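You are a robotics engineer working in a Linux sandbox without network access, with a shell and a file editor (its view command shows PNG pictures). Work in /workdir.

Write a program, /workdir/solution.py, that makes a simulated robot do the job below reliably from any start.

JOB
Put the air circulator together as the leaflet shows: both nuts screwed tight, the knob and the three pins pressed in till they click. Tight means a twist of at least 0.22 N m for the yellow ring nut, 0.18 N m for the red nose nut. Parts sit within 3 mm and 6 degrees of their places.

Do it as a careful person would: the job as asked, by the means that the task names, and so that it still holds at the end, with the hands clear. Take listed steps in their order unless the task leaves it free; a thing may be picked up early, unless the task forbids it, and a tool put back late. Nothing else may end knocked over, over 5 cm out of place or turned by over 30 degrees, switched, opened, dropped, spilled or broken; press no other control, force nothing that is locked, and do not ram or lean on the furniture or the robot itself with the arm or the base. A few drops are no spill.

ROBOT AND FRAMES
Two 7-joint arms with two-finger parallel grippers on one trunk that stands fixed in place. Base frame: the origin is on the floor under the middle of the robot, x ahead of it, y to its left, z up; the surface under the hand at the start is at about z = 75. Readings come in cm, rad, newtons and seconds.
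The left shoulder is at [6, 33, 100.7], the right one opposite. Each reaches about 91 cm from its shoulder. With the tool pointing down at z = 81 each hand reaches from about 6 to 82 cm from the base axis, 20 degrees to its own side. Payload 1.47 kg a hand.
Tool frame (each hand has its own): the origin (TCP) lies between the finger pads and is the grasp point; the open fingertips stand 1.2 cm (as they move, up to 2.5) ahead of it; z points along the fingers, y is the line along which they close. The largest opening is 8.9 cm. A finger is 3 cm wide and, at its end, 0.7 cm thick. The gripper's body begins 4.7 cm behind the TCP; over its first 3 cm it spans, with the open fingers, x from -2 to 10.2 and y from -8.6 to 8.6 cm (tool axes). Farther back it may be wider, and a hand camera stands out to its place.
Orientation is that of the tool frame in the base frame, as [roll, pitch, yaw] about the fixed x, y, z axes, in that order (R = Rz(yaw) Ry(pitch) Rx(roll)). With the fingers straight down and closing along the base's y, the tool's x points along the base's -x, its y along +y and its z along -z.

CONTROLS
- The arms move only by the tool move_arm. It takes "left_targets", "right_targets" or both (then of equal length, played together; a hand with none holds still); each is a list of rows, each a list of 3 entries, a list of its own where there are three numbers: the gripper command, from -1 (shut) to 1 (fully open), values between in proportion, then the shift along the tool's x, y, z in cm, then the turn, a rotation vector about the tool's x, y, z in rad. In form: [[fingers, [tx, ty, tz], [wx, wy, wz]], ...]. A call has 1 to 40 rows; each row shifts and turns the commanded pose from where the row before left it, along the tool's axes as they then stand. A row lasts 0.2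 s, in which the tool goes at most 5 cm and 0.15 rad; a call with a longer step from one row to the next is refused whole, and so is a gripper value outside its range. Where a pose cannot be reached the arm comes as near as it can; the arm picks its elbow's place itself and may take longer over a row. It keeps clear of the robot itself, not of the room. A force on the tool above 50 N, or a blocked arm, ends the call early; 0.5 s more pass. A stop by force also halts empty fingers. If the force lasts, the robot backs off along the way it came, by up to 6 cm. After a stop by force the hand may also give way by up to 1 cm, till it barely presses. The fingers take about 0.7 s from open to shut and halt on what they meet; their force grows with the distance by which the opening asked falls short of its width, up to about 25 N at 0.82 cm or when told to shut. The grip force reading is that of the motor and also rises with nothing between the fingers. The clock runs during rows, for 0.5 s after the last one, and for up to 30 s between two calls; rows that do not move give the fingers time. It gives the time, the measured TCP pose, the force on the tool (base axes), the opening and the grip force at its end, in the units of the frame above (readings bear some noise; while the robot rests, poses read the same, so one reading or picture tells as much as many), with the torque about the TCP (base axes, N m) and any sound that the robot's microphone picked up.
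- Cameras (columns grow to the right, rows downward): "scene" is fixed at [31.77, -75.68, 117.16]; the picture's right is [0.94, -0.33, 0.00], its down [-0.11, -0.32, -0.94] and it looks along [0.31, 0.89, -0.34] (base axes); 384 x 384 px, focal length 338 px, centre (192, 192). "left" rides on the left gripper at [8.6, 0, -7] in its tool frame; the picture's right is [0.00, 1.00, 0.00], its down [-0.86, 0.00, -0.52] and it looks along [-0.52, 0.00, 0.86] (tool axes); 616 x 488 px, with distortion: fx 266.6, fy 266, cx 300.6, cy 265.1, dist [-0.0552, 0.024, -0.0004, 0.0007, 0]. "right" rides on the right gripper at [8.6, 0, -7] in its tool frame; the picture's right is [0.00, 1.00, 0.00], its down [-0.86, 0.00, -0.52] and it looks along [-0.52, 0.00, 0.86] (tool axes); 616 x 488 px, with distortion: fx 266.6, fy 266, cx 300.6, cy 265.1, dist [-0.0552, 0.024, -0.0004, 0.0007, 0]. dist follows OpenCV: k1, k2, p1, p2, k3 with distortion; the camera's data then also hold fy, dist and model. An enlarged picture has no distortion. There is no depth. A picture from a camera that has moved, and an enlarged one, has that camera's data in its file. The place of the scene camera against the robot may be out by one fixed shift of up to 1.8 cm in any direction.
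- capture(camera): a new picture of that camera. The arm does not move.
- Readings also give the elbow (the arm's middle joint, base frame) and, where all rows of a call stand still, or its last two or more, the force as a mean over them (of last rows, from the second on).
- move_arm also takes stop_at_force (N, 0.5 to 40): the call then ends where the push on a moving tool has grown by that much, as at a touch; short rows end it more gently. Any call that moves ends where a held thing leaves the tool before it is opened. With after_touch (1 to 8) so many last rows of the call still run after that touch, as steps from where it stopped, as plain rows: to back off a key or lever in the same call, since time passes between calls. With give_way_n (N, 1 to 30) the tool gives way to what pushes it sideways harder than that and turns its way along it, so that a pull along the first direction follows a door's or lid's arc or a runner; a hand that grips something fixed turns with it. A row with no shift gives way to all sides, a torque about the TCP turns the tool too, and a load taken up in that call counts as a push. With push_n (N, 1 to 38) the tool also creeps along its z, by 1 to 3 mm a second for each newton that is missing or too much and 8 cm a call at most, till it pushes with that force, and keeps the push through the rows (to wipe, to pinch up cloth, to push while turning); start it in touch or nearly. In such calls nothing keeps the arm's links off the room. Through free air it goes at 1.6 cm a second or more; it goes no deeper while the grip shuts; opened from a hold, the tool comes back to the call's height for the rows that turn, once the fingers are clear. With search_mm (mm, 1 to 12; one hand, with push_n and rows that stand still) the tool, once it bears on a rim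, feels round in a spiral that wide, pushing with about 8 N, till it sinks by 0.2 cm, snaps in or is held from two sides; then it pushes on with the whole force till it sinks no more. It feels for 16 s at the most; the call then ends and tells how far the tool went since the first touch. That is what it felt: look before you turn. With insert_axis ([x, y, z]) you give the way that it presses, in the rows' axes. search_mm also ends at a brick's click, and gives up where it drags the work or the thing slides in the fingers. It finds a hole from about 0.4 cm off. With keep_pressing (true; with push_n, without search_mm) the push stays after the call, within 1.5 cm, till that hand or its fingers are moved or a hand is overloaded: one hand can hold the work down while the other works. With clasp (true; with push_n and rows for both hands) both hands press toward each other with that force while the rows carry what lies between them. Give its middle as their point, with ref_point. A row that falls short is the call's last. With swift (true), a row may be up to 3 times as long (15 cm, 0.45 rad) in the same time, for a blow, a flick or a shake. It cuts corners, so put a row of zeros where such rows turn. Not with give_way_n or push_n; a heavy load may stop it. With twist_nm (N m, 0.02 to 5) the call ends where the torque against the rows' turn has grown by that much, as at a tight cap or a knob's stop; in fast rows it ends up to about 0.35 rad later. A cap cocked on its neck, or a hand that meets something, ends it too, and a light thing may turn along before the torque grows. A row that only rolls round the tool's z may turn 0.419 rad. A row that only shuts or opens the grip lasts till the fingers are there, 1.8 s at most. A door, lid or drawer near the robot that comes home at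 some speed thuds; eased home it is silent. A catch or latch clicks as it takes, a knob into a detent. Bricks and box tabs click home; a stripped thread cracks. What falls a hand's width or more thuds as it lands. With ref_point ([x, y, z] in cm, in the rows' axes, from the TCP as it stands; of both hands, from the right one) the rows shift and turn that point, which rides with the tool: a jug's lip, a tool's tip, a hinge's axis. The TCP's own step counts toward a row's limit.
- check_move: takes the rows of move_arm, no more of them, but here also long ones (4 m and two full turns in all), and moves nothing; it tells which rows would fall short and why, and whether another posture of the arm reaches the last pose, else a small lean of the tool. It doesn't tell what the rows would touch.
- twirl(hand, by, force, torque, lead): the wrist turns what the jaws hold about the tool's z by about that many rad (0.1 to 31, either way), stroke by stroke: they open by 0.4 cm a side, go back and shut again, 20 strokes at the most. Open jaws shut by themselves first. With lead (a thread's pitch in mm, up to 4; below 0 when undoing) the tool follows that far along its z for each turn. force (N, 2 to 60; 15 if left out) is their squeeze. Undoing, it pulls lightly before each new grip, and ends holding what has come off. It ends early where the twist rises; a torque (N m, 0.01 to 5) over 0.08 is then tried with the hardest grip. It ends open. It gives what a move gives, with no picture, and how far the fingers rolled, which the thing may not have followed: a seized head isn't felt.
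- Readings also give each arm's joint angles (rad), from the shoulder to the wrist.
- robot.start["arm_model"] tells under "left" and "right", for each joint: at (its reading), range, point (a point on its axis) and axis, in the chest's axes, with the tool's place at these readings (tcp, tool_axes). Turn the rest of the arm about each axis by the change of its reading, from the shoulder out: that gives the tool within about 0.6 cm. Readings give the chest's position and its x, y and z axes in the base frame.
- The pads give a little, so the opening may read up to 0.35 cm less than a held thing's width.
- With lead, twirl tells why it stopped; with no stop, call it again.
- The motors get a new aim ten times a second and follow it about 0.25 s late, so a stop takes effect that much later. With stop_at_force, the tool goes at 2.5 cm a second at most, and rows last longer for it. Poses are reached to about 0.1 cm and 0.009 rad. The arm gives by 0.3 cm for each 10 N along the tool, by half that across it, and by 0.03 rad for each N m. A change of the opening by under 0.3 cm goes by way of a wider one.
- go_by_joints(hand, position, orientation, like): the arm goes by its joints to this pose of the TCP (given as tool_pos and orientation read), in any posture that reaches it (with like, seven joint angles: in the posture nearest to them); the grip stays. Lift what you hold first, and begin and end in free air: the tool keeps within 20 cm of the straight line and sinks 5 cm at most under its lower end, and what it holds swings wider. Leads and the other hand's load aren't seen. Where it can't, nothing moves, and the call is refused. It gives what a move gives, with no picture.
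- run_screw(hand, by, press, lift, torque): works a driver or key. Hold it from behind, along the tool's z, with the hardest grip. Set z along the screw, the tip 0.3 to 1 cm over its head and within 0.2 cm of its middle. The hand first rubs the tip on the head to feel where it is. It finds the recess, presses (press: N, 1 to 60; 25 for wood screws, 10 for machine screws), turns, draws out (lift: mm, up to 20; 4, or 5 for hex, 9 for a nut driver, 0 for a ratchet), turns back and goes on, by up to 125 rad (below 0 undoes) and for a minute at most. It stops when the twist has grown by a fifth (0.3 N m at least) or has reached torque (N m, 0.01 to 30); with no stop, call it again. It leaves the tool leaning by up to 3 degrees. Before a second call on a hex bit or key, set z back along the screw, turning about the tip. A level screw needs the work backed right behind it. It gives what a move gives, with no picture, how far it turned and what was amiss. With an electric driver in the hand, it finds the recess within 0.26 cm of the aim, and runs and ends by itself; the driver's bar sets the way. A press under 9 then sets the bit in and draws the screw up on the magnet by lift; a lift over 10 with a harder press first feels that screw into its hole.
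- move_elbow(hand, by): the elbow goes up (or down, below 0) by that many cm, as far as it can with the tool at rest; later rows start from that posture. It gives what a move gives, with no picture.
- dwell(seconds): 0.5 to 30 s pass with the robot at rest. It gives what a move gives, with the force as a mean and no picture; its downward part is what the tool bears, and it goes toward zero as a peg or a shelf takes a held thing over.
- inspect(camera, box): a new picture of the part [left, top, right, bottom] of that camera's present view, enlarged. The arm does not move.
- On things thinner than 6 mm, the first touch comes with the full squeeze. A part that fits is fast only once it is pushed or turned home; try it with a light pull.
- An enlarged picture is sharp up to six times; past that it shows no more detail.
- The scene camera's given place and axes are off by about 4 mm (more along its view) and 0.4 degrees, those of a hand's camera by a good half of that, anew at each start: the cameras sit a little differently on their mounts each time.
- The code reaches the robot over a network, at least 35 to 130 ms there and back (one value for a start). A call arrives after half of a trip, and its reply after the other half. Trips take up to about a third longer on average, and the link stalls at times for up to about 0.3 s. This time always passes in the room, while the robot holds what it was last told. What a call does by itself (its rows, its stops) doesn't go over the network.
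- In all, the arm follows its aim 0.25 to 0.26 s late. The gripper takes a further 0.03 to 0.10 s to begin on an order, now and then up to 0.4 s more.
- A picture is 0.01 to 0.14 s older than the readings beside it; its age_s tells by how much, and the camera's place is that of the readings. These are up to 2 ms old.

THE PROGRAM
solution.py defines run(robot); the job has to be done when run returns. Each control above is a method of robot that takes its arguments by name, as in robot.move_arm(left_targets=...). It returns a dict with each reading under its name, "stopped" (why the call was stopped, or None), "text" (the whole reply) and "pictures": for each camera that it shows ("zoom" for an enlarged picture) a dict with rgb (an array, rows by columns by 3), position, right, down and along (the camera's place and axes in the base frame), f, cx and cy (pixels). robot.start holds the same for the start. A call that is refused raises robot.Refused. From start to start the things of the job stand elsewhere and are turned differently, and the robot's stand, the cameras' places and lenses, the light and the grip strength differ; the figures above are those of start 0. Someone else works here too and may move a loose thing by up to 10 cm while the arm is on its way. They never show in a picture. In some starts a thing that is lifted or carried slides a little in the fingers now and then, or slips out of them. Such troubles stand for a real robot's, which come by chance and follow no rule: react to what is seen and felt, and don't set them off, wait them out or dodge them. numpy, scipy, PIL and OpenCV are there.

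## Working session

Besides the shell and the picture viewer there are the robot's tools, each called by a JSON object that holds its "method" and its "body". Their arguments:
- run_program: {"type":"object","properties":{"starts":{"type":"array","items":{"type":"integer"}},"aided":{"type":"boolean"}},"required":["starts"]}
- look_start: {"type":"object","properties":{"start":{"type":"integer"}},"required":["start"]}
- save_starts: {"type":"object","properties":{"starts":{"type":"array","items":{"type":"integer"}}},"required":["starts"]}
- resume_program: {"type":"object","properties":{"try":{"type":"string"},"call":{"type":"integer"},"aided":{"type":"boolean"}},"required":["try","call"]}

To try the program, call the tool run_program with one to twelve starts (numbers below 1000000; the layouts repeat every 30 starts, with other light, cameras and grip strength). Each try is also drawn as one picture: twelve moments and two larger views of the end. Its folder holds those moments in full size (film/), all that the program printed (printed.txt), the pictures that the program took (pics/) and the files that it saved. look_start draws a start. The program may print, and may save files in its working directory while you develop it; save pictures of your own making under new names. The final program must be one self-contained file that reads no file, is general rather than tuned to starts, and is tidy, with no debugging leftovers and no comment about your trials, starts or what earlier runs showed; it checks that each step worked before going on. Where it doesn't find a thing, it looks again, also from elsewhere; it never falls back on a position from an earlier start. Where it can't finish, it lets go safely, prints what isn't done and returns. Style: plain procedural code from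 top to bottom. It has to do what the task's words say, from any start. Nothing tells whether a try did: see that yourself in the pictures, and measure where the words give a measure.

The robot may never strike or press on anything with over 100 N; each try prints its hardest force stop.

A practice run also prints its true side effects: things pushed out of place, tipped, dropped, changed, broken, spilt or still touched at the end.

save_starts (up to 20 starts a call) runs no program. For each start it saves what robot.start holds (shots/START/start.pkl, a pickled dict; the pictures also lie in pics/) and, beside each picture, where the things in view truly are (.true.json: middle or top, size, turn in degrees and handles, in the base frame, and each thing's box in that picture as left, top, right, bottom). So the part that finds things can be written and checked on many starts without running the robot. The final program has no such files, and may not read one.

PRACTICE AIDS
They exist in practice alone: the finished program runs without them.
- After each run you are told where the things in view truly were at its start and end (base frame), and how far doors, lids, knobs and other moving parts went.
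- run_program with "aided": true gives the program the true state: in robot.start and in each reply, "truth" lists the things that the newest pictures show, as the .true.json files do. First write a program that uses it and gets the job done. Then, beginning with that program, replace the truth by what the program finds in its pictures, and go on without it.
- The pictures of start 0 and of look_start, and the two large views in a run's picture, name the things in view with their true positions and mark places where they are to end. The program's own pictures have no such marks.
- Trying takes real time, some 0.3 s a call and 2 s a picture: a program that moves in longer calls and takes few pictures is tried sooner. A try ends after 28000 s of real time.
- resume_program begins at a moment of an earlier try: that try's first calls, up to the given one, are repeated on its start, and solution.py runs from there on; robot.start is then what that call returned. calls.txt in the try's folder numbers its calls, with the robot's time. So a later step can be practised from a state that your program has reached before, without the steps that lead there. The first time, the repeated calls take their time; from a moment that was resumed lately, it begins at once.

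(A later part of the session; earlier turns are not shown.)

```bash
cd /workdir; sed -n 420,800p dev/main.py
```

```text
    turning = abs(last_roll - roll) + norm(last_swing - swing)
    if norm(goal[0][:2] - here[0][:2]) < 0.6 and turning < 0.06:
        return [goal]
    share = np.linspace(0, 1, int(max(norm(goal[0] - here[0]) / 3, turning / 0.12)) + 2)
    p = here[0] + np.outer(share, goal[0] - here[0])
    R = turn(swing + np.outer(share, last_swing - swing)) @ leaning(
        bearing(hand, p) + roll + share * (last_roll - roll), 0)
    for _ in range(3):
        excess = np.maximum(stretch(hand, (p, R)) - LONGEST_STRETCH, 0)[1:-1, None]
        p[1:-1, :2] += excess * unit(world['shoulders'][hand][:2] - p[1:-1, :2])
        needed = p[:, 2] + clearance(hand, (p, R), balls)[1]
        p[:, 2] = (needed - 1.5 * np.maximum(abs(np.subtract.outer(range(len(p)), range(len(p)))) - 1, 0)).max(1)
        p[[0, -1], 2] = needed[[0, -1]]
    return list(zip(p, R)) + [goal]


def reachable(hand, goals, balls):
    """Asks the robot whether its joints can follow the routes to one or two goals in a row."""
    poses = [tool(hand)]
    for start, goal in zip([None, *goals], goals):
        leg = route(hand, goal, balls, start)
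        poses += [leg[k] for k in np.linspace(0, len(leg) - 1, min(len(leg), 20)).round().astype(int)]
    rows = [[world['fingers'][hand], (R.T @ (q - p)).tolist(), rotvec(R.T @ Q).tolist()]
            for (p, R), (q, Q) in zip(poses, poses[1:])]
    return 'every row is in reach' in call('check_move', **{hand + '_targets': rows}).get('text', '')


def travel(hand, goal, load=()):
    """Takes the hand, with the balls of its load, through free air to the goal; tells whether it arrived."""
    balls = np.vstack([gripper(max(reading(hand, 'grip_width'), 4.45 * (world['fingers'][hand] + 1))), *load])
    for attempt in range(4):
        if attempt == 2 and glide(hand, route(hand, station(hand, *REST), balls)):
            take_rest_posture(hand)
        if not glide(hand, route(hand, goal, balls)):
            return False
        if norm(tool(hand)[0] - goal[0]) < 0.6 and norm(rotvec(goal[1].T @ tool(hand)[1])) < 0.05:
            return True
    return False


def take_rest_posture(hand):
    p, R = station(hand, *REST)
    call('go_by_joints', hand=hand, position=p.tolist(), orientation=Rotation.from_matrix(R).as_euler('xyz').tolist(),
         like=REST_POSTURE)


def park(*hands):
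    for hand in hands:
        rest = station(hand, *REST)
        if norm(tool(hand)[0] - rest[0]) > 1:
            travel(hand, rest)
        if abs(reading(hand, 'joint angles')[0] - REST_POSTURE[0]) > 0.45:
            take_rest_posture(hand)
        if reading(hand, 'grip_width') < 8.5:
            work_fingers(hand, 8.9)


def make_way(hand):
    park(*[other for other in SIDES if other != hand])


# ---------------------------------------------------------------- pictures

def tones(rgb):
    logs = np.log(rgb.astype(np.float32) + 8)
    return np.stack([logs[..., 0] - logs[..., 1], logs[..., 2] - logs[..., 1], 0.4 * logs.mean(-1)], -1)


def sample(image, pixels):
    pixels = pixels.astype(np.float32)
    return cv2.remap(image, pixels[..., 0], pixels[..., 1], cv2.INTER_LINEAR, borderMode=cv2.BORDER_REPLICATE)


def project(view, points):
    rays = (points - view['eye']) @ view['axes'].T @ view['lens'].T
    return rays[..., :2] / np.maximum(rays[..., 2:], 0.1)


def cover(mask, view, points):
    cv2.fillConvexPoly(mask, cv2.convexHull(np.round(project(view, points)).astype(np.int32)), 1)


def remount(view):
    """Moves the camera of the view from its given place to where it really sits on the hand."""
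    error = compose(compose(view['tool'], world['mount error'][view['hand']]), inverse(view['tool']))
    view.update(eye=carry(error, view['eye']), axes=view['axes'] @ error[1].T)


def make_view(hand, picture):
    """A picture without distortion, with its camera and a mask of what the hand hides."""
    lens = np.array([[picture['f'], 0, picture['cx'] - 0.5],
                     [0, picture.get('fy', picture['f']), picture['cy'] - 0.5], [0, 0, 1]])
    rgb = cv2.undistort(picture['rgb'], lens, np.array(picture['dist'])) if 'dist' in picture else picture['rgb']
    pose = tool(hand)
    view = dict(hand=hand, tool=pose, rgb=rgb, tones=tones(rgb), lens=lens, hidden=np.zeros(rgb.shape[:2], np.uint8),
                eye=np.array(picture['position']),
                axes=Rotation.from_matrix([picture['right'], picture['down'], picture['along']]).as_matrix())
    remount(view)
    width = reading(hand, 'grip_width')
    half, end = width / 2, fingertip(width)
    far = 1.5 if world['fingers'][hand] == -1 else -1.6
    finger = np.array([(x, y, z) for x, y in ((1.6, half), (far, half), (1.6, half + 1.4), (-1.6, half + 1.4))
                       for z in (end + 0.1, end - 4)] + [knuckle(width) + [1, 0.5, 0.5]])
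    body = [(x, y, -4.7) for x in (-2, 3.6) for y in (-7, 7)]
    for points in (finger, finger * [1, -1, 1], body):
        cover(view['hidden'], view, carry(pose, points))
    return view


def wide_view(hand):
    return make_view(hand, call('capture', camera=hand)['pictures'][hand])


def close_view(hand, point, radius):
    """An enlarged picture of the ball of this radius around the point."""
    camera = world['cameras'][hand]
    local = carry(inverse(tool(hand)), point)
    half = radius * camera['lens'][0, 0] / ((local - camera['eye']) @ camera['axes'][2]) * np.array([1.26, 1])
    size = np.array(camera['size'])
    half = np.clip(half, size / 12, size / 2)
    middle = np.clip(project(camera, local), half, size - half)
    box = np.round(np.r_[middle - half, middle + half]).astype(int).tolist()
    return make_view(hand, call('inspect', camera=hand, box=box)['pictures']['zoom'])


def viewpoints(hand, point, distance):
    """Two tool poses from which the camera sees the point at this distance and from two sides, or none."""
    camera = world['cameras'][hand]
    sight = unit(camera['axes'][2] - 0.15 * camera['axes'][1])
    azimuth, lean = np.mgrid[-1.25:1.3:0.25, 0:1.1:0.15].reshape(2, -1)
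    R = leaning(bearing(hand, point) + azimuth, lean)
    p = point - R @ (camera['eye'] + distance * sight)
    ray = [(*camera['eye'] + (distance - short) * sight, 0) for short in (10, 14)]
    sights = R @ sight
    cost = awkwardness(hand, (p, R), np.vstack([gripper(8.9) + [0, 0, 0, 1], ray]))
    cost += 4 * np.maximum(np.arccos(-sights[:, 2]) - 0.4, 0)
    parallax = np.arccos(np.clip(sights @ sights.T, -1, 1))
    pairs = np.add.outer(cost, cost) + np.where(parallax > 0.2, 6 * abs(parallax - 0.65), np.inf)
    pairs += 0.3 * world['chance'].random(pairs.shape)
    return [(p[k], R[k]) for k in np.unravel_index(pairs.argmin(), pairs.shape) if np.isfinite(pairs.min())]


def look_from_two_sides(point, distance, *balls):
    """For each ball (middle, radius), enlarged pictures from two directions, from farther off where room is short."""
    views = [[] for _ in balls]
    for farther in (1, 1.4, 1.8):
        for hand in sorted(SIDES, key=lambda hand: span(hand, point)):
            poses = viewpoints(hand, point, farther * distance)
            if poses:
                make_way(hand)
                set_fingers(hand, 8.9)
                for pose in poses:
                    if travel(hand, pose):
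                        for found, ball in zip(views, balls):
                            found.append(close_view(hand, *ball))
                return views
    return views


# ---------------------------------------------------------------- fitting a model to the edges in pictures

def silhouette(points, view, count):
    pixels = project(view, points)
    hull = cv2.convexHull(pixels.astype(np.float32), returnPoints=False)[:, 0]
    hull = np.r_[hull, hull[0]]
    way = np.r_[0, np.cumsum(norm(np.diff(pixels[hull], axis=0), axis=1))]
    before, at, after = (np.stack([np.interp((np.arange(count) / count + ahead) % 1 * way[-1], way, points[hull, k])
                                   for k in range(3)], 1) for ahead in (-0.01, 0, 0.01))
    return np.c_[at, unit(after - before)]


def outline(model, pose, view):
    """The model's edges that this view should show."""
    edges = [np.zeros((0, 6))]
    above = (view['eye'] - pose[0]) @ pose[1][:, 2]
    for lines in model['lines'] if above > model['middle'] + 1 else model.get('under', []) if above < -1 else []:
        edges.append(np.c_[carry(pose, lines[:, :3]), lines[:, 3:] @ pose[1].T])
    behind = np.zeros_like(view['hidden'])
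    for points, count in model.get('solids', []):
        rim = silhouette(carry(pose, points), view, count)
        edges.append(rim[sample(behind, project(view, rim[None, :, :3]))[0] == 0])
        cover(behind, view, rim[:, :3])
    edges = np.vstack(edges)
    pixels = project(view, edges[:, :3])
    inside = (pixels > 3).all(1) & (pixels < np.array(behind.shape[::-1]) - 4).all(1)
    return edges[inside][view['hidden'][tuple(pixels[inside].astype(int).T[::-1])] == 0]


def scan_edges(view, edges, pivot, reach):
    """Scans across each edge. Gives how a change of pose moves the edge, and the strength and place of what is met."""
    if len(edges) == 0:
        return np.zeros((0, 8)), np.zeros((0, len(SCAN))), np.zeros((0, len(SCAN)))
    points = edges[:, :3]
    pixels = project(view, points)
    tangent = unit(project(view, points + 0.01 * edges[:, 3:]) - pixels)
    normal = tangent[:, ::-1] * [1, -1]
    length = max(5, reach * view['lens'][0, 0] / np.median((points - view['eye']) @ view['axes'][2]))
    moves = list(np.eye(3)) + [np.cross(axis, points - pivot) for axis in np.eye(3)] + list(view['axes'][:2])
    slopes = np.stack([((project(view, points + move / 1000) - pixels) * normal).sum(1) for move in moves], 1)
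    blur = max(0.7, length / 25)
    image = cv2.GaussianBlur(view['tones'], (0, 0), blur)
    at = pixels[:, None] + length * SCAN[:, None] * normal[:, None]
    a, b, c, d = (sample(image, at + max(1.2, blur) * (i * normal + j * tangent)[:, None])
                  for j in (-1.5, 1.5) for i in (-1, 1))
    across, along = norm(b + d - a - c, axis=2) / 2, norm(c + d - a - b, axis=2) / 3
    before, after = np.roll(across, 1, 1), np.roll(across, -1, 1)
    peak = (across > before) & (across >= after) & (abs(SCAN) < 1)
    sharp = np.maximum(across - 1.5 * along, 0)
    place = SCAN + 0.025 * (after - before) / np.maximum(2 * across - before - after, 1e-6) * peak
    return slopes * 1000 / length, peak * sharp ** 2 / (sharp ** 2 + 0.035 ** 2), place


def best_step(slopes, strength, gone):
    """Searches at random for the change of pose that lays the most edges on lines in the pictures."""
    chance = np.random.default_rng(0)
    ridges = (strength[:, None] * np.exp(-(np.subtract.outer(SCAN, SCAN) / 0.11) ** 2)).max(2)
    step, width = 0 * gone, np.minimum(1, 0.35 / (np.sqrt((slopes ** 2).mean(0)) + 1e-6))
    for _ in range(4):
        tries = step + width * chance.normal(size=(1200, len(step)))
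        hits = ridges[np.arange(len(slopes)), np.clip(np.round(20 * (tries @ slopes.T + 1)).astype(int), 0, 40)]
        best = tries[np.argsort(0.5 * ((gone + tries) ** 2).sum(1) - 60 * hits.mean(1))[:15]]
        step, width = best[:4].mean(0), 0.7 * best.std(0) + 0.2 * width
    return step


def fit(name, pose, views, spread, reach):
    """Refines a pose, coarse to fine, and gives it with the share of edges that were found.

    spread tells how far the pose may be off along and about its own axes, reach how far an edge may be off.
    Where there are several views, they also tell how far the camera's aim is off.
    """
    model = MODELS[name]
    p, R = pose
    basis = block_diag(R, R, np.eye(2)) * np.r_[spread, [AIM_ERROR * (len(views) > 1)] * 2]
    gone = np.zeros(8)
    for reach in [r for r in reach / 1.8 ** np.arange(8) if r > 0.1] + [0.1, 0.1]:
        pivot = p + model['middle'] * R[:, 2]
        aimed = [dict(view, eye=view['eye'] - basis[6:] @ gone @ view['axes'][:2]) for view in views]
        scans = [scan_edges(view, outline(model, (p, R), view), pivot, reach) for view in aimed]
        if sum(len(scan[0]) for scan in scans) < 12:
            return pose, 0.
        slopes, strength, place = (np.vstack(column) for column in zip(*scans))
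        slopes = slopes @ basis
        step = best_step(slopes, strength, gone) if reach > 0.1 else 0 * gone
        for soft in (0.2, 0.15, 0.15):
            votes = strength * np.exp(-((place - (slopes @ step)[:, None]) / soft) ** 2 / 2)
            weighted = slopes.T * votes.max(1) * 40 / len(slopes) / soft ** 2
            step = np.linalg.solve(weighted @ slopes + np.eye(8),
                                   weighted @ place[np.arange(len(slopes)), votes.argmax(1)] - gone)
        gone += step
        R = turn(basis[3:6] @ step) @ R
        p = pivot + basis[:3] @ step - model['middle'] * R[:, 2]
    return (p, R), float((strength * np.exp(-(place / 0.35) ** 2)).max(1).mean())


def best_fit(name, middles, rotations, views, spread, reach):
    starts = [(middle - MODELS[name]['middle'] * R[:, 2], R) for middle in middles for R in rotations]
    return max((fit(name, start, views, spread, reach) for start in starts), key=lambda result: result[1])


def camera_of(view):
    """The camera of the view in the frame of the tool."""
    return dict(eye=carry(inverse(view['tool']), view['eye']), axes=view['axes'] @ view['tool'][1], lens=view['lens'],
                size=view['hidden'].shape[::-1])


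def calibrate(hand, views):
    """Finds where the camera really sits from the open fingers, which are the same in all the views."""
    fingers = dict(camera_of(views[0]), tones=tones(np.percentile([view['rgb'] for view in views], 75, axis=0)),
                   hidden=np.zeros_like(views[0]['hidden']))
    shifts = np.mgrid[-0.3:0.4:0.3, -0.3:0.4:0.3, -0.7:0.8:0.7].reshape(3, -1).T @ TO_CAMERA.T
    (shift, R), score = best_fit('fingers', shifts, [TO_CAMERA], [fingers], [0.25, 0.25, 0.4, 0, 0, 0.008], 0.6)
    if score > 0.5:
        world['mount error'][hand] = inverse((shift, R @ TO_CAMERA.T))
    for view in views:
        remount(view)
    world['cameras'][hand] = camera_of(views[0])
    seen = np.vstack([view['tones'][:290:4, ::4].reshape(-1, 3) for view in views])
    greenish = seen[(seen[:, 0] < -0.14) & (seen[:, 1] < 0.05) & (seen[:, 2] > 1.55)]
    world['green'][hand] = np.median(greenish if len(greenish) else seen, 0)


# ---------------------------------------------------------------- charting the table by colour

def paint(view):
    """For each colour, the mask of the pixels that are nearest to one of its shades."""
    if 'paint' not in view:
        seen = cv2.GaussianBlur(view['tones'], (0, 0), 0.7) - world['green'][view['hand']]
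        nearest = np.argmin([np.min([((seen - np.float32(shade)) ** 2).sum(-1) for shade in shades], 0)
                             for shades in COLOURS.values()], 0)
        view['paint'] = {colour: nearest == k for k, colour in enumerate(COLOURS)}
    return view['paint']


def flatten(view, images, height):
    """The images of a view as they fall on a level plane over the board, with zeros where it shows nothing."""
    pixels = project(view, np.insert(GRID, 2, world['level'] + height, axis=2)).astype(np.float32)
    return np.array([cv2.remap(np.float32(image * (1 - view['hidden'])), pixels, None, cv2.INTER_NEAREST)
                     for image in images])


def chart(views, height):
    """For each colour, the share of the views that show it at each cell of a level plane over the board."""
    counts = sum(flatten(view, paint(view).values(), height) for view in views)
    return dict(zip(COLOURS, counts / np.maximum(counts.sum(0), 1)))


def disc(outer, inner=-1):
    cells = int(outer / CELL) + 1
    r = CELL * np.hypot(*np.mgrid[-cells:cells + 1, -cells:cells + 1])
    return ((r <= outer) & (r > inner)).astype(np.uint8)


def around(layer, outer, inner=-1):
    return cv2.filter2D(layer, -1, disc(outer, inner) / disc(outer, inner).sum())


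def opened(mask, radius):
    return cv2.morphologyEx(mask.astype(np.uint8), cv2.MORPH_OPEN, disc(radius))


def closed(mask, radius):
    return cv2.morphologyEx(mask.astype(np.uint8), cv2.MORPH_CLOSE, disc(radius))


def distance_from(mask):
    return CELL * cv2.distanceTransform((mask == 0).astype(np.uint8), cv2.DIST_L2, cv2.DIST_MASK_PRECISE)


def boxed(mask, count):
    """The rectangles around that many of the largest patches of the mask."""
    patches, _ = cv2.findContours(mask, cv2.RETR_EXTERNAL, cv2.CHAIN_APPROX_SIMPLE)
    filled = np.zeros_like(mask)
    for patch in sorted(patches, key=cv2.contourArea)[-count:]:
        cv2.fillConvexPoly(filled, np.round(cv2.boxPoints(cv2.minAreaRect(patch))).astype(np.int32), 1)
    return filled


def peaks(score, apart, count):
    """Up to that many points on the board where the score is highest, with their scores."""
    score, found = score.copy(), []
    while len(found) < count and score.max() > 0.15:
        near = norm(GRID - GRID[np.unravel_index(score.argmax(), score.shape)], axis=2) < apart
        weights = np.maximum(score - 0.8 * score.max(), 0) * near
        found.append((np.r_[np.tensordot(weights, GRID, 2) / weights.sum(), world['level']], score.max()))
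        score[near] = 0
    return found


def chart_room(views):
    """Finds the board, the pin rack on it and the tall things beside it; tells whether there is a board."""
    colours = chart(views, 0)
    mat = boxed(opened(colours['green'] > 0.3, 0.8), 1)
    if not mat.any():
        return False
    off_mat = distance_from(mat)
    table = GRID[..., 0] > GRID[mat > 0][:, 0].min() - 1.5
    tall = distance_from(closed(opened((colours['pale'] > 0.6) & (off_mat > 2) & table, 1.6), 8))
    colours = chart(views, 1.2)
    wooden = (colours['rack'] + colours['wood'] + colours['floor'] > 0.55) & (distance_from(1 - mat) > 0.5)
    rack = boxed(opened(closed(opened(wooden, 0.3), 0.6), 1), 3)
    world['mat'] = mat
    world['zone'] = (off_mat < 16) & table & (tall > 2.5)
    world['areas'] = [(0 * off_mat, -BOARD_THICKNESS), (np.maximum(off_mat - 1.3, 0), 0),
                      (np.maximum(distance_from(rack) - 0.35, 0), 1.3), (np.maximum(tall - 0.7, 0), 22)]
    return True


def chart_base(views):
    """A rough pose of the base from its black foot and the tongue that carries the knob, or None."""
    black = chart(views, 0.7)['black']
    for point, _ in peaks((around(black, 9.5, 4) - around(black, 12, 10.5)) * world['zone'], 15, 1):
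        yaws = np.radians(np.arange(-180, 180, 3))
        tongue = around(chart(views, 1.8)['black'], 2.6)[cell(point + yawed(yaws) @ STEM)]
        return point, yawed(yaws[np.argmax(tongue + 0.15 * np.cos(yaws))])
    return None


def chart_parts(views):
    """Notes where the parts that are still to be fitted seem to lie, and gives all such places, likeliest first."""
    for view in views:
```

```bash
cd /workdir; sed -n 800,1170p dev/main.py
```

```text
    for view in views:
        for x, y, _, outer, _, top in fan_tubes(world['base']):
            cover(view['hidden'], view, lathe((outer + 0.3, top - 1.5), (outer + 0.3, top + 0.3)) + [x, y, 0])
    low, mid, high = (chart(views, height) for height in (0.7, 1.6, 4.8))
    scores = {
        'impeller': 1.5 * around(mid['blue'], 7),
        'rear guard': (around(high['pale'], 9.1, 8.4) + around(low['pale'], 3, 1.5)) / 2 - around(high['pale'], 12, 10),
        'front guard': (around(low['black'], 9.1, 8.2) - around(low['black'], 11, 9.6)
                        + around(high['pale'] + high['black'] / 2, 2) - around(high['pale'], 4.5, 3)) / 2,
        'ring nut': around(low['yellow'], 2.3, 1.4) - around(low['yellow'], 4.5, 3.2),
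        'nose nut': around(mid['red'], 1.3) - around(mid['red'], 3.5, 2.6),
        'knob': np.max([around(at['pale'] + at['black'] / 2, 1.3) - 2.5 * around(at['pale'] + at['black'], 3.3, 2.4)
                        for at in (low, mid)], 0),
        'pin': around(mid['orange'], 0.75) - around(mid['orange'] + mid['red'] + mid['yellow'], 2.2, 1.6),
    }
    free = world['zone'] & (norm(GRID - world['base'][0][:2], axis=2) > 7)
    world['loose'], places = [], {}
    for name, score in scores.items():
        wanted = [step[0] for step in world['to do']].count(name)
        if wanted:
            doubt = sum(norm(GRID - p[:2], axis=2) < PARTS[other]['size'] + 1 for other, p in world['loose'])
            places[name] = peaks(score * free / (1 + 2 * doubt), 2 * PARTS[name]['size'] + 0.3, wanted + 2)
            world['loose'] += [(name, point) for point, _ in places[name][:wanted]]
    return places


def locate(name, views, heights):
    """The points at these heights where all the views show a spot like this small part, likeliest first."""
    size, colour = PARTS[name]['size'] / CELL, SMALL[name][0]
    images = [paint(view)[colour] if colour else 4 * (view['tones'][..., 2] - world['green'][view['hand']][2])
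              for view in views]
    spots, points = [], []
    for height in heights if views else []:
        layers = [flatten(view, [image], height)[0] for view, image in zip(views, images)]
        score = np.min([gaussian_filter(flat, 0.55 * size) - gaussian_filter(flat, 1.3 * size) for flat in layers], 0)
        spots += [(point + height * UP, value) for point, value in peaks(1.5 * score, 3, 6)]
    for point, _ in sorted(spots, key=lambda spot: -spot[1]):
        if all(norm((point - other)[:2]) > 2 for other in points):
            points.append(point)
    return points


def survey(stations):
    """Wide pictures of each hand from its resting place and from these stations."""
    park(*SIDES)
    views = []
    for hand in SIDES:
        for place in stations:
            glide(hand, [station(hand, *place)])
            views.append(wide_view(hand))
        if stations:
            glide(hand, [station(hand, *REST)])
        views.append(wide_view(hand))
    return views


# ---------------------------------------------------------------- finding the fan and the parts

def fitted(name):
    return next((compose(world['base'], pose) for other, pose in world['fitted'] if other == name), None)


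def view_fan(bare, *balls):
    """Pictures of the whole fan, and of each of the balls."""
    point, radius = ((-3.5, 0, 7), 14) if bare else ((0, 0, 13), 12.5)
    point = carry(world['base'], point)
    return look_from_two_sides(point, 2 * radius - 2, (point, radius), *balls)


def track_fan(views):
    """Measures where the fan now stands, by its base or its uppermost guard; tells whether it was found."""
    base = world['base']
    guard = next((name for name in GUARDS[::-1] if fitted(name)), None)
    if guard:
        pose, score = fit(guard, fitted(guard), views, [0.5, 0.5, 0.05, 0.003, 0.003, 0.05], 1.2)
        p, R = compose(pose, compose(inverse(fitted(guard)), base))
    else:
        (p, R), score = best_fit('base', [carry(base, 4 * UP)], base[1] @ yawed([-0.08, 0, 0.08]), views,
                                 [0.6, 0.6, 0.3, 0, 0, 0.06], 1.4)
    if score < 0.42:
        return False
    if not world['fitted'] and abs(p[2] - world['level']) > 0.4:
        world['level'] = p[2]
    world['base'] = np.r_[p[:2], world['level']], yawed(heading(R))
    return True


def look_at_fan(*balls):
    """Finds the fan where it was, or else anew; gives pictures of it and of the balls, or None."""
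    for attempt in range(3):
        if attempt == 2:
            world['base'] = chart_base(survey(SECOND_SURVEY)) or world['base']
        views = view_fan(not fitted('rear guard'), *balls)
        if track_fan(views[0]):
            return views
    return None


def levelled(name, pose):
    """Sets a pose squarely on the board or the table, standing or lying, where it is that close.

    A round part is also spun about its axis so that its y is level.
    """
    part = PARTS[name]
    band = np.mean(part['band'])
    middle, R = carry(pose, band * UP), pose[1]
    azimuth = heading(R) if name in GUARDS else np.arctan2(R[1, 2], R[0, 2])
    for lean, height in ((0, band), (np.pi / 2, part['width'] / 2), (np.pi, part['height'] - band)):
        for level in (world['level'], world['level'] - BOARD_THICKNESS):
            if -0.35 < middle[2] - height - level < 0.55 and abs(tilt(R) - lean) < 0.11:
                R = yawed(azimuth) @ turn([0, lean, 0])
                return np.r_[middle[:2], level + height] - band * R[:, 2], R
    return pose if name in GUARDS else (pose[0], yawed(azimuth) @ turn([0, tilt(R), 0]))


def right_way_round(name, pose, score, views):
    """A fit, turned end for end if the marks of the part's foot (a bore or a tip) show at the other end."""
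    turned = carry(pose, sum(PARTS[name]['band']) * UP), pose[1] @ FLIP
    own, other = (fit(name + ' foot', end, views, [0.15, 0.15, 0.15, 0.03, 0.03, 0], 0.4)[1] for end in (pose, turned))
    if other > max(own, 0.45):
        turned, other = fit(name, turned, views, [0.2, 0.2, 0.2, 0.05, 0.05, 0], 0.5)
        if other > score - 0.08:
            return turned, max(score, other)
    return pose, score


def fit_guard(name, middle, views, R=UPRIGHT):
    """Fits the round body of a guard, then spins it till its ears are found too; gives the pose and the worse score."""
    pose, _ = best_fit(name, [middle], R @ yawed(SPINS[:8]), views, [0.6, 0.6, 0.4, 0.04, 0.04, 0.02], 1.4)
    pose, ears = best_fit(name + ' ears', [carry(pose, MODELS[name]['middle'] * UP)], pose[1] @ yawed(SPINS / 3), views,
                          [0.05, 0.05, 0.05, 0, 0, 0.04], 0.7)
    R = min(pose[1] @ yawed(SPINS[::8]), key=lambda third: abs(heading(world['base'][1].T @ third)))
    pose, score = fit(name, (pose[0], R), views, [0.3, 0.3, 0.3, 0.03, 0.03, 0.02], 0.5)
    return pose, min(score, ears)


def fit_round_part(name, middle, views):
    """Fits a part as standing upright and, where that doesn't suit the pictures, in any other way it may lie."""
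    spread = [0.6, 0.6, 0.6, 0.15, 0.15, 0]
    pose, score = best_fit(name, [middle], [UPRIGHT], views, spread, 1.4)
    if score < 0.55 or tilt(pose[1]) > 0.1:
        rotations, middles = [UPRIGHT, *yawed(SPINS[::4]) @ turn([0, 0.4, 0])], [middle]
        if name in SMALL:
            rotations += [*yawed(SPINS[::2]) @ turn([0, np.pi / 2, 0])]
            spots = locate(name, views, middle[2] - world['level'] + np.arange(-2.5, 2, 0.4))
            middles += sorted(spots, key=lambda spot: norm(spot - middle))[:1]
        pose, score = best_fit(name, middles, rotations, views, spread, 1.4)
    return right_way_round(name, pose, score, views) if name in SMALL else (pose, score)


def find_aslant(name, middle, views):
    """The pose of a large part that may lie aslant and well aside of this place, found by its hub, or None."""
    if name in SMALL:
        return None
    hub = (MODELS[name + ' hub']['middle'] - MODELS[name]['middle']) * UP
    middles = middle + hub + np.mgrid[-6:7:2, -6:7:2, 0:4:2.5].reshape(3, -1).T
    pose, score = best_fit(name + ' hub', middles, [UPRIGHT], views, [0.7, 0.7, 0.8, 0.2, 0.2, 0], 1.4)
    if score > 0.55 and name in GUARDS:
        centre = carry(pose, hub + MODELS[name]['middle'] * UP)
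        pose, _ = max((best_fit(name, [centre - R @ hub], [R], views, [0.3, 0.3, 0.3, 0.1, 0.1, 0.02], 1.4)
                       for R in pose[1] @ turn([ZERO, *yawed(SPINS[::4]) @ [0.15, 0, 0]])), key=lambda found: found[1])
        pose, score = fit_guard(name, carry(pose, MODELS[name]['middle'] * UP), views, pose[1])
        return levelled(name, pose) if score > 0.4 else None
    return levelled(name, pose) if score > 0.55 else None


def measure_part(name, middle):
    """The pose of the part whose middle is about here, or None."""
    size = PARTS[name]['size']
    views, = look_from_two_sides(middle, 19 + 0.9 * size, (middle, max(size, 1.5) + 2))
    pose, score = (fit_guard if name in GUARDS else fit_round_part)(name, middle, views)
    return levelled(name, pose) if score > 0.45 else find_aslant(name, middle, views)


def places_on_board(name, near, attempt, stations):
    """Where to look for the middle of a part. Of several pins, one on the side of the given point comes first."""
    places = chart_parts(survey(stations))[name]
    likely = [point for point, score in places[:len(world['to do'])] if score > 0.55 * places[0][1]]
    likely = sorted(likely, key=lambda point: span(nearest_hand(near), point)) if name == 'pin' else likely[:1]
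    likely = likely[attempt // 4:] + likely[:attempt // 4] + [point for point, _ in places[len(likely):]][:1]
    middles, world['put down'] = world['put down'], []
    return middles + [point + MODELS[name]['middle'] * UP for point in likely]


def is_fitted(name, middle):
    """Tells whether a part that has its middle here is one of those that already sit."""
    return any(norm(carry(compose(world['base'], pose), MODELS[name]['middle'] * UP) - middle) < 2.2
               for other, pose in world['fitted'] if other == name)


def places_on_fan(name):
    """Where to look for the middle of a small part that has fallen on the fan or close beside it."""
    if name not in SMALL:
        return []
    points = locate(name, view_fan(True)[0], np.arange(0.7, 17 if world['fitted'] else 5, 0.6))
    return [point for point in points if norm((point - world['base'][0])[:2]) < 17 and not is_fitted(name, point)][:3]


def places_to_look(name, near, attempt):
    """Yields the places seen from where the hands rest, and only if those don't do, the ones seen from more sides."""
    for stations in ([], SURVEY + SECOND_SURVEY):
        yield from places_on_board(name, near, attempt, stations)
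        yield from places_on_fan(name)


def find_part(name, near, attempt):
    """The pose of a loose part of this kind, or None."""
    for place in places_to_look(name, near, attempt):
        pose = measure_part(name, place)
        middle = pose and carry(pose, MODELS[name]['middle'] * UP)
        if pose and not is_fitted(name, middle):
            world['loose'] = [(other, p) for other, p in world['loose'] if other != name
                              or name == 'pin' and min(norm((p - place)[:2]), norm((p - middle)[:2]) - 1) > 1.5]
            return pose
    return None


def seat_of(name, ear):
    """The pose in which the part is let go; a nut is then screwed further down."""
    height = PARTS[name]['seat']
    rear, front = fitted('rear guard'), fitted('front guard')
    if name == 'pin':
        lower = carry(rear, EARS[ear])
        upper = min(carry(front, EARS), key=lambda hole: norm(hole - lower))
        between = upper if fitted('pin') else (upper + lower) / 2
        return np.r_[between[:2], upper[2] + height], UPRIGHT
    if name == 'front guard':
        return rear[0] + height * UP, yawed(heading(rear[1]))
    return carry(world['base'], height * UP + STEM * (name == 'knob')), world['base'][1]


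def room_at(points, overhang=0):
    """How far each point is from whatever stands on the board, and from the edge of the board, widened by so much."""
    edge = distance_from(1 - world['mat'])[cell(points)] + overhang
    return np.min([edge] + [distance for distance, top in obstacles(points) if top > world['level'] + 0.1], 0)


def free_spot(name):
    """A clear place on the board, if possible within easy reach of both hands."""
    points = np.insert(GRID, 2, 0, axis=2)
    room = room_at(points, 0.3 * PARTS[name]['size'] + 2) - PARTS[name]['size']
    far = np.maximum(span('left', points), span('right', points))
    score = np.minimum(room, 8) - 5 * np.maximum(3 - room, 0) - 0.25 * np.maximum(far - 60, 0)
    return np.r_[GRID[np.unravel_index(score.argmax(), score.shape)], world['level']], UPRIGHT


# ---------------------------------------------------------------- choosing a grip

def grip_at(corner, lean, width):
    """The tool pose that has the lowest corner of the fingertips at this point."""
    R = leaning(0, lean)
    return np.array(corner, float) - R @ [np.copysign(1.5, -lean - 1e-9), 0, fingertip(width)], R


def spun(grips, costs):
    """The grips and their costs at each spin about the axis of the part."""
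    return compose((ZERO, yawed(SPINS)[:, None]), grips), np.tile(costs, (len(SPINS), 1))


def fitting_grips(name):
    """Tool poses in the frame of the part that suit its seat, with a cost for each."""
    part = PARTS[name]
    grips, costs = [], []
    for lean in np.radians([0, 15, 22, 30, 38, 46, 55, -15, -25, -35, -45]):
        sin, cos = abs(np.sin(lean)), np.cos(lean)
        for floor in part['floors']:
            for inset in (0.35, 0.6, 1, 1.5, 1.8, 2.4):
                low = max(floor + inset * sin / cos, part['band'][0])
                high = min(part['band'][1], floor + (3 - inset * cos) / (sin + 1e-9))
                rise = (low + high) / 2 - floor
                across, deep = inset * cos + rise * sin, rise * cos - inset * sin
                if high - low > 0.6:
                    for rim in {-part.get('rim', 0), part.get('rim', 0)}:
                        grips.append(grip_at((np.copysign(inset, -lean - 1e-9), rim, floor), lean, part['width']))
                        costs.append(0.7 / (high - low) + 0.3 / min(across, 3 - across, deep)
                                     + 0.15 * abs(across - 1.5) + 0.4 * (lean < 0))
    grips, costs = spun([np.array(column) for column in zip(*grips)], costs)
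    if 'rim' in part:
        between_ears = np.cos(3 * np.arctan2(grips[0][..., 1], grips[0][..., 0])) < -0.95
        costs[~between_ears] = np.inf
    return grips, costs


def carrying_grips(name):
    """Tool poses from all round a small part, good enough to carry it and turn it over, with a cost for each."""
    part = PARTS[name]
    lean, across, deep = np.reshape(np.meshgrid(range(5, 360, 10), np.linspace(-1, 1, 5), [0.3, 0.55, 0.8]), (3, -1))
    R = leaning(0, np.radians(lean))
    p = carry((np.mean(part['band']) * UP, R), np.c_[across, 0 * deep, deep - fingertip(part['width'])])
    return spun((p, R), 0.6 / deep + 0.6 / (1.5 - abs(across)))


def grip_cost(hand, poses, balls, lift):
    lean = np.arccos(np.clip(-poses[1][..., 2, 2], -1, 1))
    return awkwardness(hand, poses, balls, lift) + 0.6 * lean + 12 * np.maximum(lean - 0.7, 0) ** 2


def plan_moves(name, pose, goals, grips, costs):
    """The ways (hand, grip, goal) of taking the part from its pose to one of the goals, the best first.

    A goal may be spun about its axis, that of a guard by thirds. Grips already tried at this place make way for others.
    """
    part = PARTS[name]
    turns = np.arange(0, len(SPINS), len(SPINS) // 3 if name in GUARDS else 1)
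    starts = compose(pose, grips)
    for place, side in world['tried']:
        if norm(place - pose[0]) < 2:
            costs = costs + 1.5 * (starts[1][..., 1] @ side) ** 10 + 0.3 * world['chance'].random(costs.shape)
    plans = []
    for hand in SIDES:
        take = costs + grip_cost(hand, starts, gripper(part['width'] + 1.8, 1.8), 4)
        for goal in goals if np.isfinite(take.min()) else []:
            put = grip_cost(hand, compose(goal, grips), gripper(part['width'] + 0.9), part['hover'])
            for spin in turns:
                total = take + np.roll(put, -spin, 0) + tilt(goal[1]) * (3.5 + tilt(goal[1]))
                turned = goal[0], goal[1] @ yawed(SPINS[spin])
                plans += [(total[k], (hand, (grips[0][k], grips[1][k]), turned))
                          for k in enumerate(total.argmin(1)) if np.isfinite(total[k])]
    return [plan for _, plan in sorted(plans, key=lambda entry: entry[0])]


def plan_move(name, pose, goals, grips, costs):
    """The best way of taking the part to one of the goals, if possible one that the joints follow at once, or None."""
    part = PARTS[name]
    plans = plan_moves(name, pose, goals, grips, costs)
    if not plans:
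        return None
    refused = []
    for hand, grip, goal in plans:
        ends = [compose(pose, grip), compose(goal, grip)]
        turning = np.array([R for _, R in ends])
        if len(refused) < 12 and all(other != hand or norm(turning - failed) > 0.9 for other, failed in refused):
            make_way(hand)
            if reachable(hand, ends, gripper(part['width'] + 1.8)):
                break
            refused.append((hand, turning))
    else:
        hand, grip, goal = plans[0]
    world['tried'].append((pose[0], compose(pose, grip)[1][:, 1]))
    return hand, grip, goal


def pinch_opening(name):
    return np.hypot(PARTS[name]['height'], PARTS[name]['width']) + 1


def plan_pinches(name, pose):
    """The ways (hand, tool pose, way back out) of reaching a small part low from the side, the best first."""
    part = PARTS[name]
    middle = carry(pose, part['height'] / 2 * UP)
    leans = np.radians([1, 15, 30, 45, 53, 60, -1, -20, -28, -35])
    azimuth, lean, across, deep, high = np.reshape(
        np.meshgrid(SPINS, leans, np.linspace(-1, 1, 5), [0.35, 0.55], [0, 0.75], indexing='ij'), (5, -1, 20))
    R = leaning(azimuth, lean)
    p = carry((middle + high[..., None] * UP, R), np.stack([across, 0 * deep, deep - fingertip(part['width'])], -1))
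    back = -8 * np.sign(lean)[..., None] * yawed(azimuth)[..., 0]
    along = (R[..., 1] @ pose[1][:, 2]) ** 2
    costs = 0.6 / deep + 0.6 / (1.5 - abs(across)) + 8 * along * (1 - along) + high * (14 - 8 * along)
    costs += world['chance'].random((len(p), 1))
    costs += np.where(world['zone'][cell(middle + back)], np.maximum(5 - room_at(middle + back), 0), np.inf)
    balls = gripper(pinch_opening(name), pinch_opening(name) - part['width'])
    plans = []
    for hand in SIDES:
        total = costs + awkwardness(hand, (p, R), balls, ducking=True)
        for share in np.linspace(0, 1, 5):
            total += awkwardness(hand, (p + share * back + PINCH_LIFT * UP, R), balls, ducking=share < 1) / 5
        plans += [(total[k], (hand, (p[k], R[k]), back[k]))
                  for k in enumerate(total.argmin(1)) if np.isfinite(total[k])]
    return [plan for _, plan in sorted(plans, key=lambda entry: entry[0])]
```

```bash
cd /workdir; sed -n 1170,1530p dev/main.py; cat dev/hook_drop3.py
```

```text
# ---------------------------------------------------------------- handling a part

def load_of(name, held):
    size = PARTS[name]['size']
    return [(*carry(held, size * UP), size)]


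def measure_in_hand(hand, name, held):
    """The pose of the part in the tool frame, in case it slid, or None if it isn't seen there."""
    pose = compose(tool(hand), held)
    size = PARTS[name]['size']
    view = close_view(hand, carry(pose, MODELS[name]['middle'] * UP), 3 if name == 'impeller' else size + 1.4)
    side = pose[1].T @ tool(hand)[1][:, 1]
    square = yawed(np.arctan2(-side[0], side[1]) * (name not in GUARDS))
    spread = [0.25, 0.25, 0.25, 0.06, 0.06, 0.03] if name in GUARDS else [0.2, 0.03, 0.2, 0.015, 0.05, 0]
    for wide in (1, 3):
        (p, R), score = fit(name, (pose[0], pose[1] @ square), [view], wide * np.array(spread), 0.6 * wide)
        if score > 0.4:
            R, sight = R @ square.T, unit(p - view['eye'])
            if name not in GUARDS and norm(p - pose[0]) < 0.4 and norm(rotvec(R @ pose[1].T)) < 0.07:
                # It hasn't slid, so the grip tells its distance and tilt better than one picture does.
                p, R = p - 0.7 * sight * ((p - pose[0]) @ sight), turn(rotvec(R @ pose[1].T) / 2) @ pose[1]
            return compose(inverse(tool(hand)), (p, R))
    return None


def sight_collar(hand, held):
    """The pose of the rear guard in the tool frame, measured against the collar of the shaft that its hub surrounds."""
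    view = close_view(hand, carry(world['base'], MODELS['collar']['middle'] * UP), 4.5)
    (seen, _), collar_score = fit('collar', world['base'], [view], [0.2, 0.2, 0, 0, 0, 0], 0.5)
    view['eye'] = view['eye'] + world['base'][0] - seen
    pose = compose(tool(hand), held)
    (p, _), score = fit('rear guard', pose, [view], [0.2, 0.2, 0.12, 0.01, 0.01, 0], 0.5)
    return compose(inverse(tool(hand)), (p, pose[1])) if min(score, collar_score) > 0.35 else held


def pick_up(hand, name, pose, grip):
    """Takes the part and lifts it a little; gives its pose in the tool frame, or None with the hand empty and clear."""
    part = PARTS[name]
    p, R = compose(pose, grip)
    away = 3.5 * unit(UP - R[2, 1] * R[:, 1])
    make_way(hand)
    set_fingers(hand, part['width'] + 1.8)
    if not travel(hand, (p + away, R)):
        return None
    view = close_view(hand, carry(pose, MODELS[name]['middle'] * UP), 3 if name == 'impeller' else part['size'] + 1.4)
    seen, score = fit(name, pose, [view], [*0.15 - 0.13 * pose[1][2] ** 2, 0.003, 0.003, 0.005 * (name in GUARDS)], 0.5)
    if score < 0.35:
        return None
    pose = np.r_[seen[0][:2], pose[0][2]], pose[1]
    goal = compose(pose, grip)
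    if settle(hand, (goal[0] + away, R), within=0.15):
        settle(hand, goal, within=0.1)
    if norm(tool(hand)[0] - goal[0]) < 0.4:
        work_fingers(hand, 0)
        if holds(hand, part['width']):
            held = inverse(grip)[0] + [1, 0, 1] * (carry(inverse(tool(hand)), pose[0]) - inverse(grip)[0]), grip[1].T
            if feel(hand, 1.5 * UP, 9) and holds(hand, part['width']):
                return held
    let_go(hand, part['width'] + 1.8, away)
    return None


def let_go(hand, width, away):
    work_fingers(hand, width)
    feel(hand, away, 12)


def press(hand, force, search):
    down = (-tool(hand)[1].T @ UP).tolist()
    options = dict(search_mm=search) if search else {}
    play(hand, [(ZERO, ZERO)] * 5, push_n=force, insert_axis=down, **options)


def bring_over(hand, name, held, seat, hover):
    """Carries the part to that height over the seat and measures it there; gives its pose in the hand, or None."""
    if not travel(hand, compose(raised(seat, hover), inverse(held)), load_of(name, held)):
        return None
    return measure_in_hand(hand, name, held) if holds(hand, PARTS[name]['width']) else None


def height_over(hand, held, seat):
    return carry(tool(hand), held[0])[2] - seat[0][2]


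def insert(hand, name, held, seat):
    """Fits the held part to its seat by touch. Tells whether it went home; if not, it is lifted clear again."""
    part = PARTS[name]
    for attempt in range(3):
        held = bring_over(hand, name, held, seat, part['hover'])
        if not held:
            return False
        heard = world['clicks']
        entry = seat[0] + np.r_[world['chance'].normal(size=2) * 0.06 * attempt, part['entry'] + 0.35], seat[1]
        free = settle(hand, compose(entry, inverse(held)), held[0])
        if free and name == 'rear guard':
            held = sight_collar(hand, held)
            free = settle(hand, compose(entry, inverse(held)), held[0])
        touched = not (free and feel(hand, -(height_over(hand, held, seat) + 0.7) * UP, 3))
        for search in part['searches'] if touched else ():
            left, clicked = height_over(hand, held, seat), world['clicks'] > heard
            if left < part['entry'] + 0.3 and (left > 0.25 or 'snaps' in part and not clicked):
                press(hand, part['push'], 0 if clicked else search)
        left, caught = height_over(hand, held, seat), world['clicks'] > heard or 'snaps' not in part
        if touched and caught and holds(hand, part['width']) and left < part['slack']:
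            return True
        feel(hand, (part['hover'] - left) * UP, 12)
    return False


def set_down(hand, name, held, spot):
    """Leaves the held part on the board in this pose, turned as suits the arm; if it lies, best top to the robot."""
    part = PARTS[name]
    turned = yawed(SPINS) @ spot[1]
    poses = compose((spot[0] + 0.5 * UP, turned), inverse(held))
    balls = gripper(part['width'] + 0.9)
    cost = grip_cost(hand, poses, balls, 2.5) + turned[:, 0, 2]
    if holds(hand, part['width']):
        spins = [k for k in np.argsort(cost) if np.isfinite(cost[k])]
        spot = spot[0], next((turned[k] for k in spins if reachable(hand, [(poses[0][k], poses[1][k])], balls)),
                             turned[spins[0]] if spins else compose(tool(hand), held)[1])
        held = bring_over(hand, name, held, spot, 3) or held
    if holds(hand, part['width']):
        settle(hand, compose(raised(spot, 0.6), inverse(held)), held[0], within=0.2)
        feel(hand, -(height_over(hand, held, spot) + 1.5) * UP, 2)
        world['put down'] = [carry(compose(tool(hand), held), MODELS[name]['middle'] * UP)]
    let_go(hand, part['width'] + 1.8, 4 * UP)


def draw_clear(name, pose):
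    """Pinches a small part that is in a tight place, in whatever way it lies, and leaves it a little further out."""
    width = pinch_opening(name)
    middle = carry(pose, MODELS[name]['middle'] * UP)
    world['tried'].append((pose[0], ZERO))
    for hand, pinch, back in plan_pinches(name, pose)[:12]:
        over = raised(pinch, PINCH_LIFT)
        outside = over[0] + back, over[1]
        make_way(hand)
        if reachable(hand, [outside], gripper(width)):
            break
    else:
        return
    set_fingers(hand, width)
    if not travel(hand, outside):
        return
    if settle(hand, outside, within=0.15) and settle(hand, over, within=0.15):
        settle(hand, pinch, within=0.15)
    if norm(tool(hand)[0] - pinch[0]) < 0.4:
        work_fingers(hand, 0)
        feel(hand, PINCH_LIFT * UP, 9)
    feel(hand, outside[0] - tool(hand)[0], 12)
    if world['fingers'][hand] == -1 and reading(hand, 'grip_width') > 0.3:
        feel(hand, (world['level'] - middle[2] - PINCH_LIFT - 1) * UP, 2)
        world['put down'] = [middle + tool(hand)[0] - pinch[0]]
    let_go(hand, width, outside[0] + UP - tool(hand)[0])


def move_aside(name, pose):
    """Puts a part on a clear spot, where either hand can take it, as nearly upright as one grip allows."""
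    part = PARTS[name]
    goals = [free_spot(name)]
    for lean in SMALL[name][1] if name in SMALL else ():
        height = part['size'] * np.sin(lean) + max(-part['height'] * np.cos(lean), 0) + 0.4
        goals += [(goals[0][0] + height * UP, yawed(azimuth) @ turn([0, lean, 0])) for azimuth in SPINS[::4]]
    plan = plan_move(name, pose, goals, *(carrying_grips if name in SMALL else fitting_grips)(name))
    if plan:
        hand, grip, goal = plan
        held = pick_up(hand, name, pose, grip)
        if held:
            set_down(hand, name, held, goal)
    elif name in SMALL:
        draw_clear(name, pose)


def tighten(name, seat):
    """Screws the nut down if it is seen to sit on its thread; tells whether it reached its twist."""
    part = PARTS[name]
    hand = nearest_hand(seat[0])
    grip = (part['floors'][0] + 0.1 + fingertip(part['width'])) * UP
    R = leaning(bearing(hand, seat[0]), 0)
    make_way(hand)
    set_fingers(hand, part['width'] + 1.8)
    if not travel(hand, (seat[0] + grip + 3 * UP, R)):
        return False
    view = close_view(hand, seat[0] + UP, part['size'] + 1.4)
    (p, upright), score = fit(name, seat, [view], [0.08, 0.08, 0.3, 0.05, 0.05, 0], 0.9)
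    if score < 0.35 or tilt(upright) > 0.12 or p[2] > seat[0][2] + 0.4:
        return False
    p, tight = np.r_[(p + seat[0])[:2] / 2, min(p[2], seat[0][2])] + grip, False
    if settle(hand, (p, R)):
        for _ in range(6):
            why = call('twirl', hand=hand, by=31, force=15, lead=1.25, torque=part['twist'])['stopped'] or ''
            set_fingers(hand, float(reading(hand, 'grip_width')))
            (_, _, z), R = tool(hand)
            tight = 'torque asked for' in why
            if tight or 'nothing' in why or z < seat[0][2] + grip[2] - part['thread'] - 0.4:
                break
            settle(hand, (np.r_[p[:2], z], leaning(heading(R), 0)), within=0.08)
    let_go(hand, part['width'] + 2.2, 2.5 * UP)
    return tight


def draw_fan_nearer():
    """Pulls the base by its tongue as far as a hand needs to stand upright over the shaft."""
    base = world['base']
    hand = nearest_hand(base[0])
    shifts = np.outer(np.arange(0, 4.3, 0.1), -base[1][:, 0])
    shift = shifts[np.argmin(abs(span(hand, base[0] + shifts) - UPRIGHT_REACH + 0.3))]
    if span(hand, base[0]) < UPRIGHT_REACH + 0.3:
        return True
    for name, point in list(world['loose']):
        if any(np.hypot(x - point[0], y - point[1]) < outer + PARTS[name]['size'] + 0.7 and name in SMALL
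               for x, y, _, outer, _, _ in fan_tubes((base[0] + shift, base[1]))):
            pose = measure_part(name, point + MODELS[name]['middle'] * UP)
            if pose:
                world['loose'] = [thing for thing in world['loose'] if thing[1] is not point]
                move_aside(name, pose)
                chart_parts(survey([]))
    leans = np.radians([0, 15, 25, 35])
    grips = [compose(base, compose((STEM, yawed(spin)), grip_at((-1.5 * np.cos(lean) ** 4, 0, 0.4), lean, 6.4)))
             for spin in (0, np.pi) for lean in leans]
    p, R = (np.array(column) for column in zip(*grips))
    cost = awkwardness(hand, (p, R), gripper(8.9), 4) + np.tile(leans, 2)
    goal = grips[cost.argmin()]
    make_way(hand)
    set_fingers(hand, 8.9)
    if np.isfinite(cost.min()) and travel(hand, raised(goal, 3.5)):
        if settle(hand, goal, within=0.15):
            work_fingers(hand, 0)
            if holds(hand, 6.45):
                glide(hand, [(goal[0] + shift + 0.5 * unit(shift), goal[1])], step=0.4)
                moved = tool(hand)[0] - goal[0]
                world['base'] = base[0] + moved * [1, 1, 0], base[1]
        let_go(hand, 8.9, 4 * UP)
    return look_at_fan() is not None


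# ---------------------------------------------------------------- the job

def inspect_seat(name, ear, firm):
    """Gives the pose of the part on its seat, or None if it isn't there, and whether it sits. If so, it is noted."""
    part = PARTS[name]
    ball = seat_of(name, ear)[0] + MODELS[name]['middle'] * UP, min(part['size'], 2.3) + 2
    views = view_fan(False) if name in GUARDS else look_at_fan(ball)
    if not views:
        return None, False
    seat = raised(seat_of(name, ear), -part.get('thread', 0))
    if name in GUARDS:
        (p, R), score = fit_guard(name, ball[0], views[-1])
    else:
        (p, R), score = fit(name, seat, views[-1], [0.15, 0.15, 0.5, 0.08, 0.08, 0], 1.2)
    if score < (0.35 if firm else 0.52):
        aslant = find_aslant(name, ball[0], views[0])
        if name in GUARDS and not aslant:
            look_at_fan()
        return aslant, False
    sits = (firm and -0.5 < p[2] - seat[0][2] < (0.5 if 'snaps' in part else 0.33) and norm((p - seat[0])[:2]) < 0.5
            and tilt(R) < (0.025 if name in GUARDS else 0.12)
            and abs(heading(seat[1].T @ R)) < (0.025 if name == 'front guard' else 0.06))
    if sits:
        if name == 'rear guard':
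            world['base'] = np.r_[p[:2], world['level']], world['base'][1]
        world['fitted'].append((name, compose(inverse(world['base']), (np.r_[p[:2], seat[0][2]], yawed(heading(R))))))
    return (p, R), sits


def take_to_seat(name, ear, pose):
    """Takes the part from this pose to its seat; tells whether it went home, or None if it was never on its way."""
    part = PARTS[name]
    failures = sum(norm(place - pose[0]) < 2 for place, _ in world['tried'])
    if name in SMALL and tilt(pose[1]) > 0.6 and failures % 3 == 2:
        draw_clear(name, pose)
        return None
    plan = (name == 'pin' or tilt(pose[1]) < 0.6) and plan_move(name, pose, [seat_of(name, ear)], *fitting_grips(name))
    if not plan:
        move_aside(name, pose)
        return None
    hand, grip, seat = plan
    held = pick_up(hand, name, pose, grip)
    if not held:
        return None
    home = insert(hand, name, held, seat)
    if home:
        let_go(hand, part['width'] + 0.9, part['hover'] * UP)
    else:
        set_down(hand, name, held, free_spot(name))
    return home


def fit_part(name, ear):
    """One step of the leaflet; tells whether the part is seen to sit."""
    nut = 'twist' in PARTS[name]
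    pose, home, threaded = None, False, False
    world['tried'], world['put down'], world['clicks'] = [], [], 0
    for attempt in range(ATTEMPTS):
        seat = seat_of(name, ear)
        if not threaded:
            pose = pose or find_part(name, seat[0], attempt)
            if pose and tilt(pose[1]) > 0.6 and world['to do'] == STEPS[-2:]:
                # A pin that has fallen over is easier to bring to a near ear, so the far one waits.
                world['to do'].reverse()
                name, ear = world['to do'][0]
                seat = seat_of(name, ear)
            outcome = pose and take_to_seat(name, ear, pose)
            if outcome is None and pose and not home:
                pose = None
                continue
            home = home if outcome is None else outcome
        world['loose'].append((name, seat[0]))
        firm = (home or threaded) and tighten(name, seat) if nut else home or world['clicks'] > 0
        pose, sits = inspect_seat(name, ear, firm)
        world['loose'] = [thing for thing in world['loose'] if thing[1] is not seat[0]]
        if sits:
            return True
        threaded = nut and pose is not None and tilt(pose[1]) < 0.12 and pose[0][2] < seat[0][2] + 0.3
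    return False


def get_bearings():
    """Rests both arms, calibrates their cameras and finds the board and the base; tells whether that worked."""
    for hand in SIDES:
        take_rest_posture(hand)
    views = survey(SURVEY)
    for hand in SIDES:
        calibrate(hand, [view for view in views if view['hand'] == hand])
    for again in (False, True):
        views += survey(SECOND_SURVEY) if again else []
        base = chart_room(views) and chart_base(views)
        if base:
            world['base'] = base
            chart_parts(views)
            return look_at_fan() is not None
    return False


def run(robot):
    start = robot.start
    world.clear()
    world.update({
        'robot': robot, 'readings': start, 'chance': np.random.default_rng(0),
        'shoulders': {hand: np.add(start['chest position'], start['arm_model'][hand]['point'][0]) for hand in SIDES},
        'fingers': dict.fromkeys(SIDES, 1.), 'mount error': dict.fromkeys(SIDES, (ZERO, UPRIGHT)), 'cameras': {},
        'green': {}, 'level': 75 + BOARD_THICKNESS, 'clicks': 0, 'tried': [], 'put down': [], 'loose': [], 'fitted': [],
        'to do': list(STEPS)})
    ready = get_bearings()
    while ready and world['to do'] and fit_part(*world['to do'][0]):
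        name, _ = world['to do'].pop(0)
        if name == 'knob':
            ready = draw_fan_nearer()
    if 'base' in world:
        park(*SIDES)
    if world['to do']:
        print('Not fitted:', ', '.join(name for name, _ in world['to do']))
    else:
        print('The air circulator is assembled.')

_RNG = np.random.default_rng(int(os.getcwd().split('start')[-1]))
ATTEMPTS = 10
_bring = bring_over
def bring_over(hand, name, held, seat, hover):
    key = 'dropped%d' % len(world['to do'])
    if name != 'pin' or _D.get(key) or seat[0][2] < 85:
        return _bring(hand, name, held, seat, hover)
    _D[key] = 1
    goal = compose(raised(seat, hover), inverse(held))
    poses = route(hand, goal, np.vstack([gripper(reading(hand, 'grip_width')), *load_of(name, held)]))
    glide(hand, poses[:int(_RNG.uniform(0.3, 0.95) * len(poses)) + 1])
    _log('HOOK DROP', name, carry(tool(hand), held[0]), seat[0])
    work_fingers(hand, PARTS[name]['width'] + 1.8); call('dwell', seconds=1)
    return None
_reachable = reachable
def reachable(hand, goals, balls):
    r = _reachable(hand, goals, balls)
    if not r: _log('  UNREACHABLE', hand, *['%s roll %.1f lean %.0f' % (g[0], swing_and_roll(hand, g)[1], np.degrees(tilt(-g[1]))) for g in goals], _D['text'][:150].replace('\n', ' '))
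    return r
_call2 = call
def call(control, **k):
    r = _call2(control, **k); _D['text'] = r.get('text') or r['stopped']; return r
_fit_part2 = fit_part
def fit_part(name, ear):
    r = _fit_part2(name, ear)
    if not r and name == 'pin' and len(world['to do']) > 1: _log('GAVE UP', loud=True)
    return r
```

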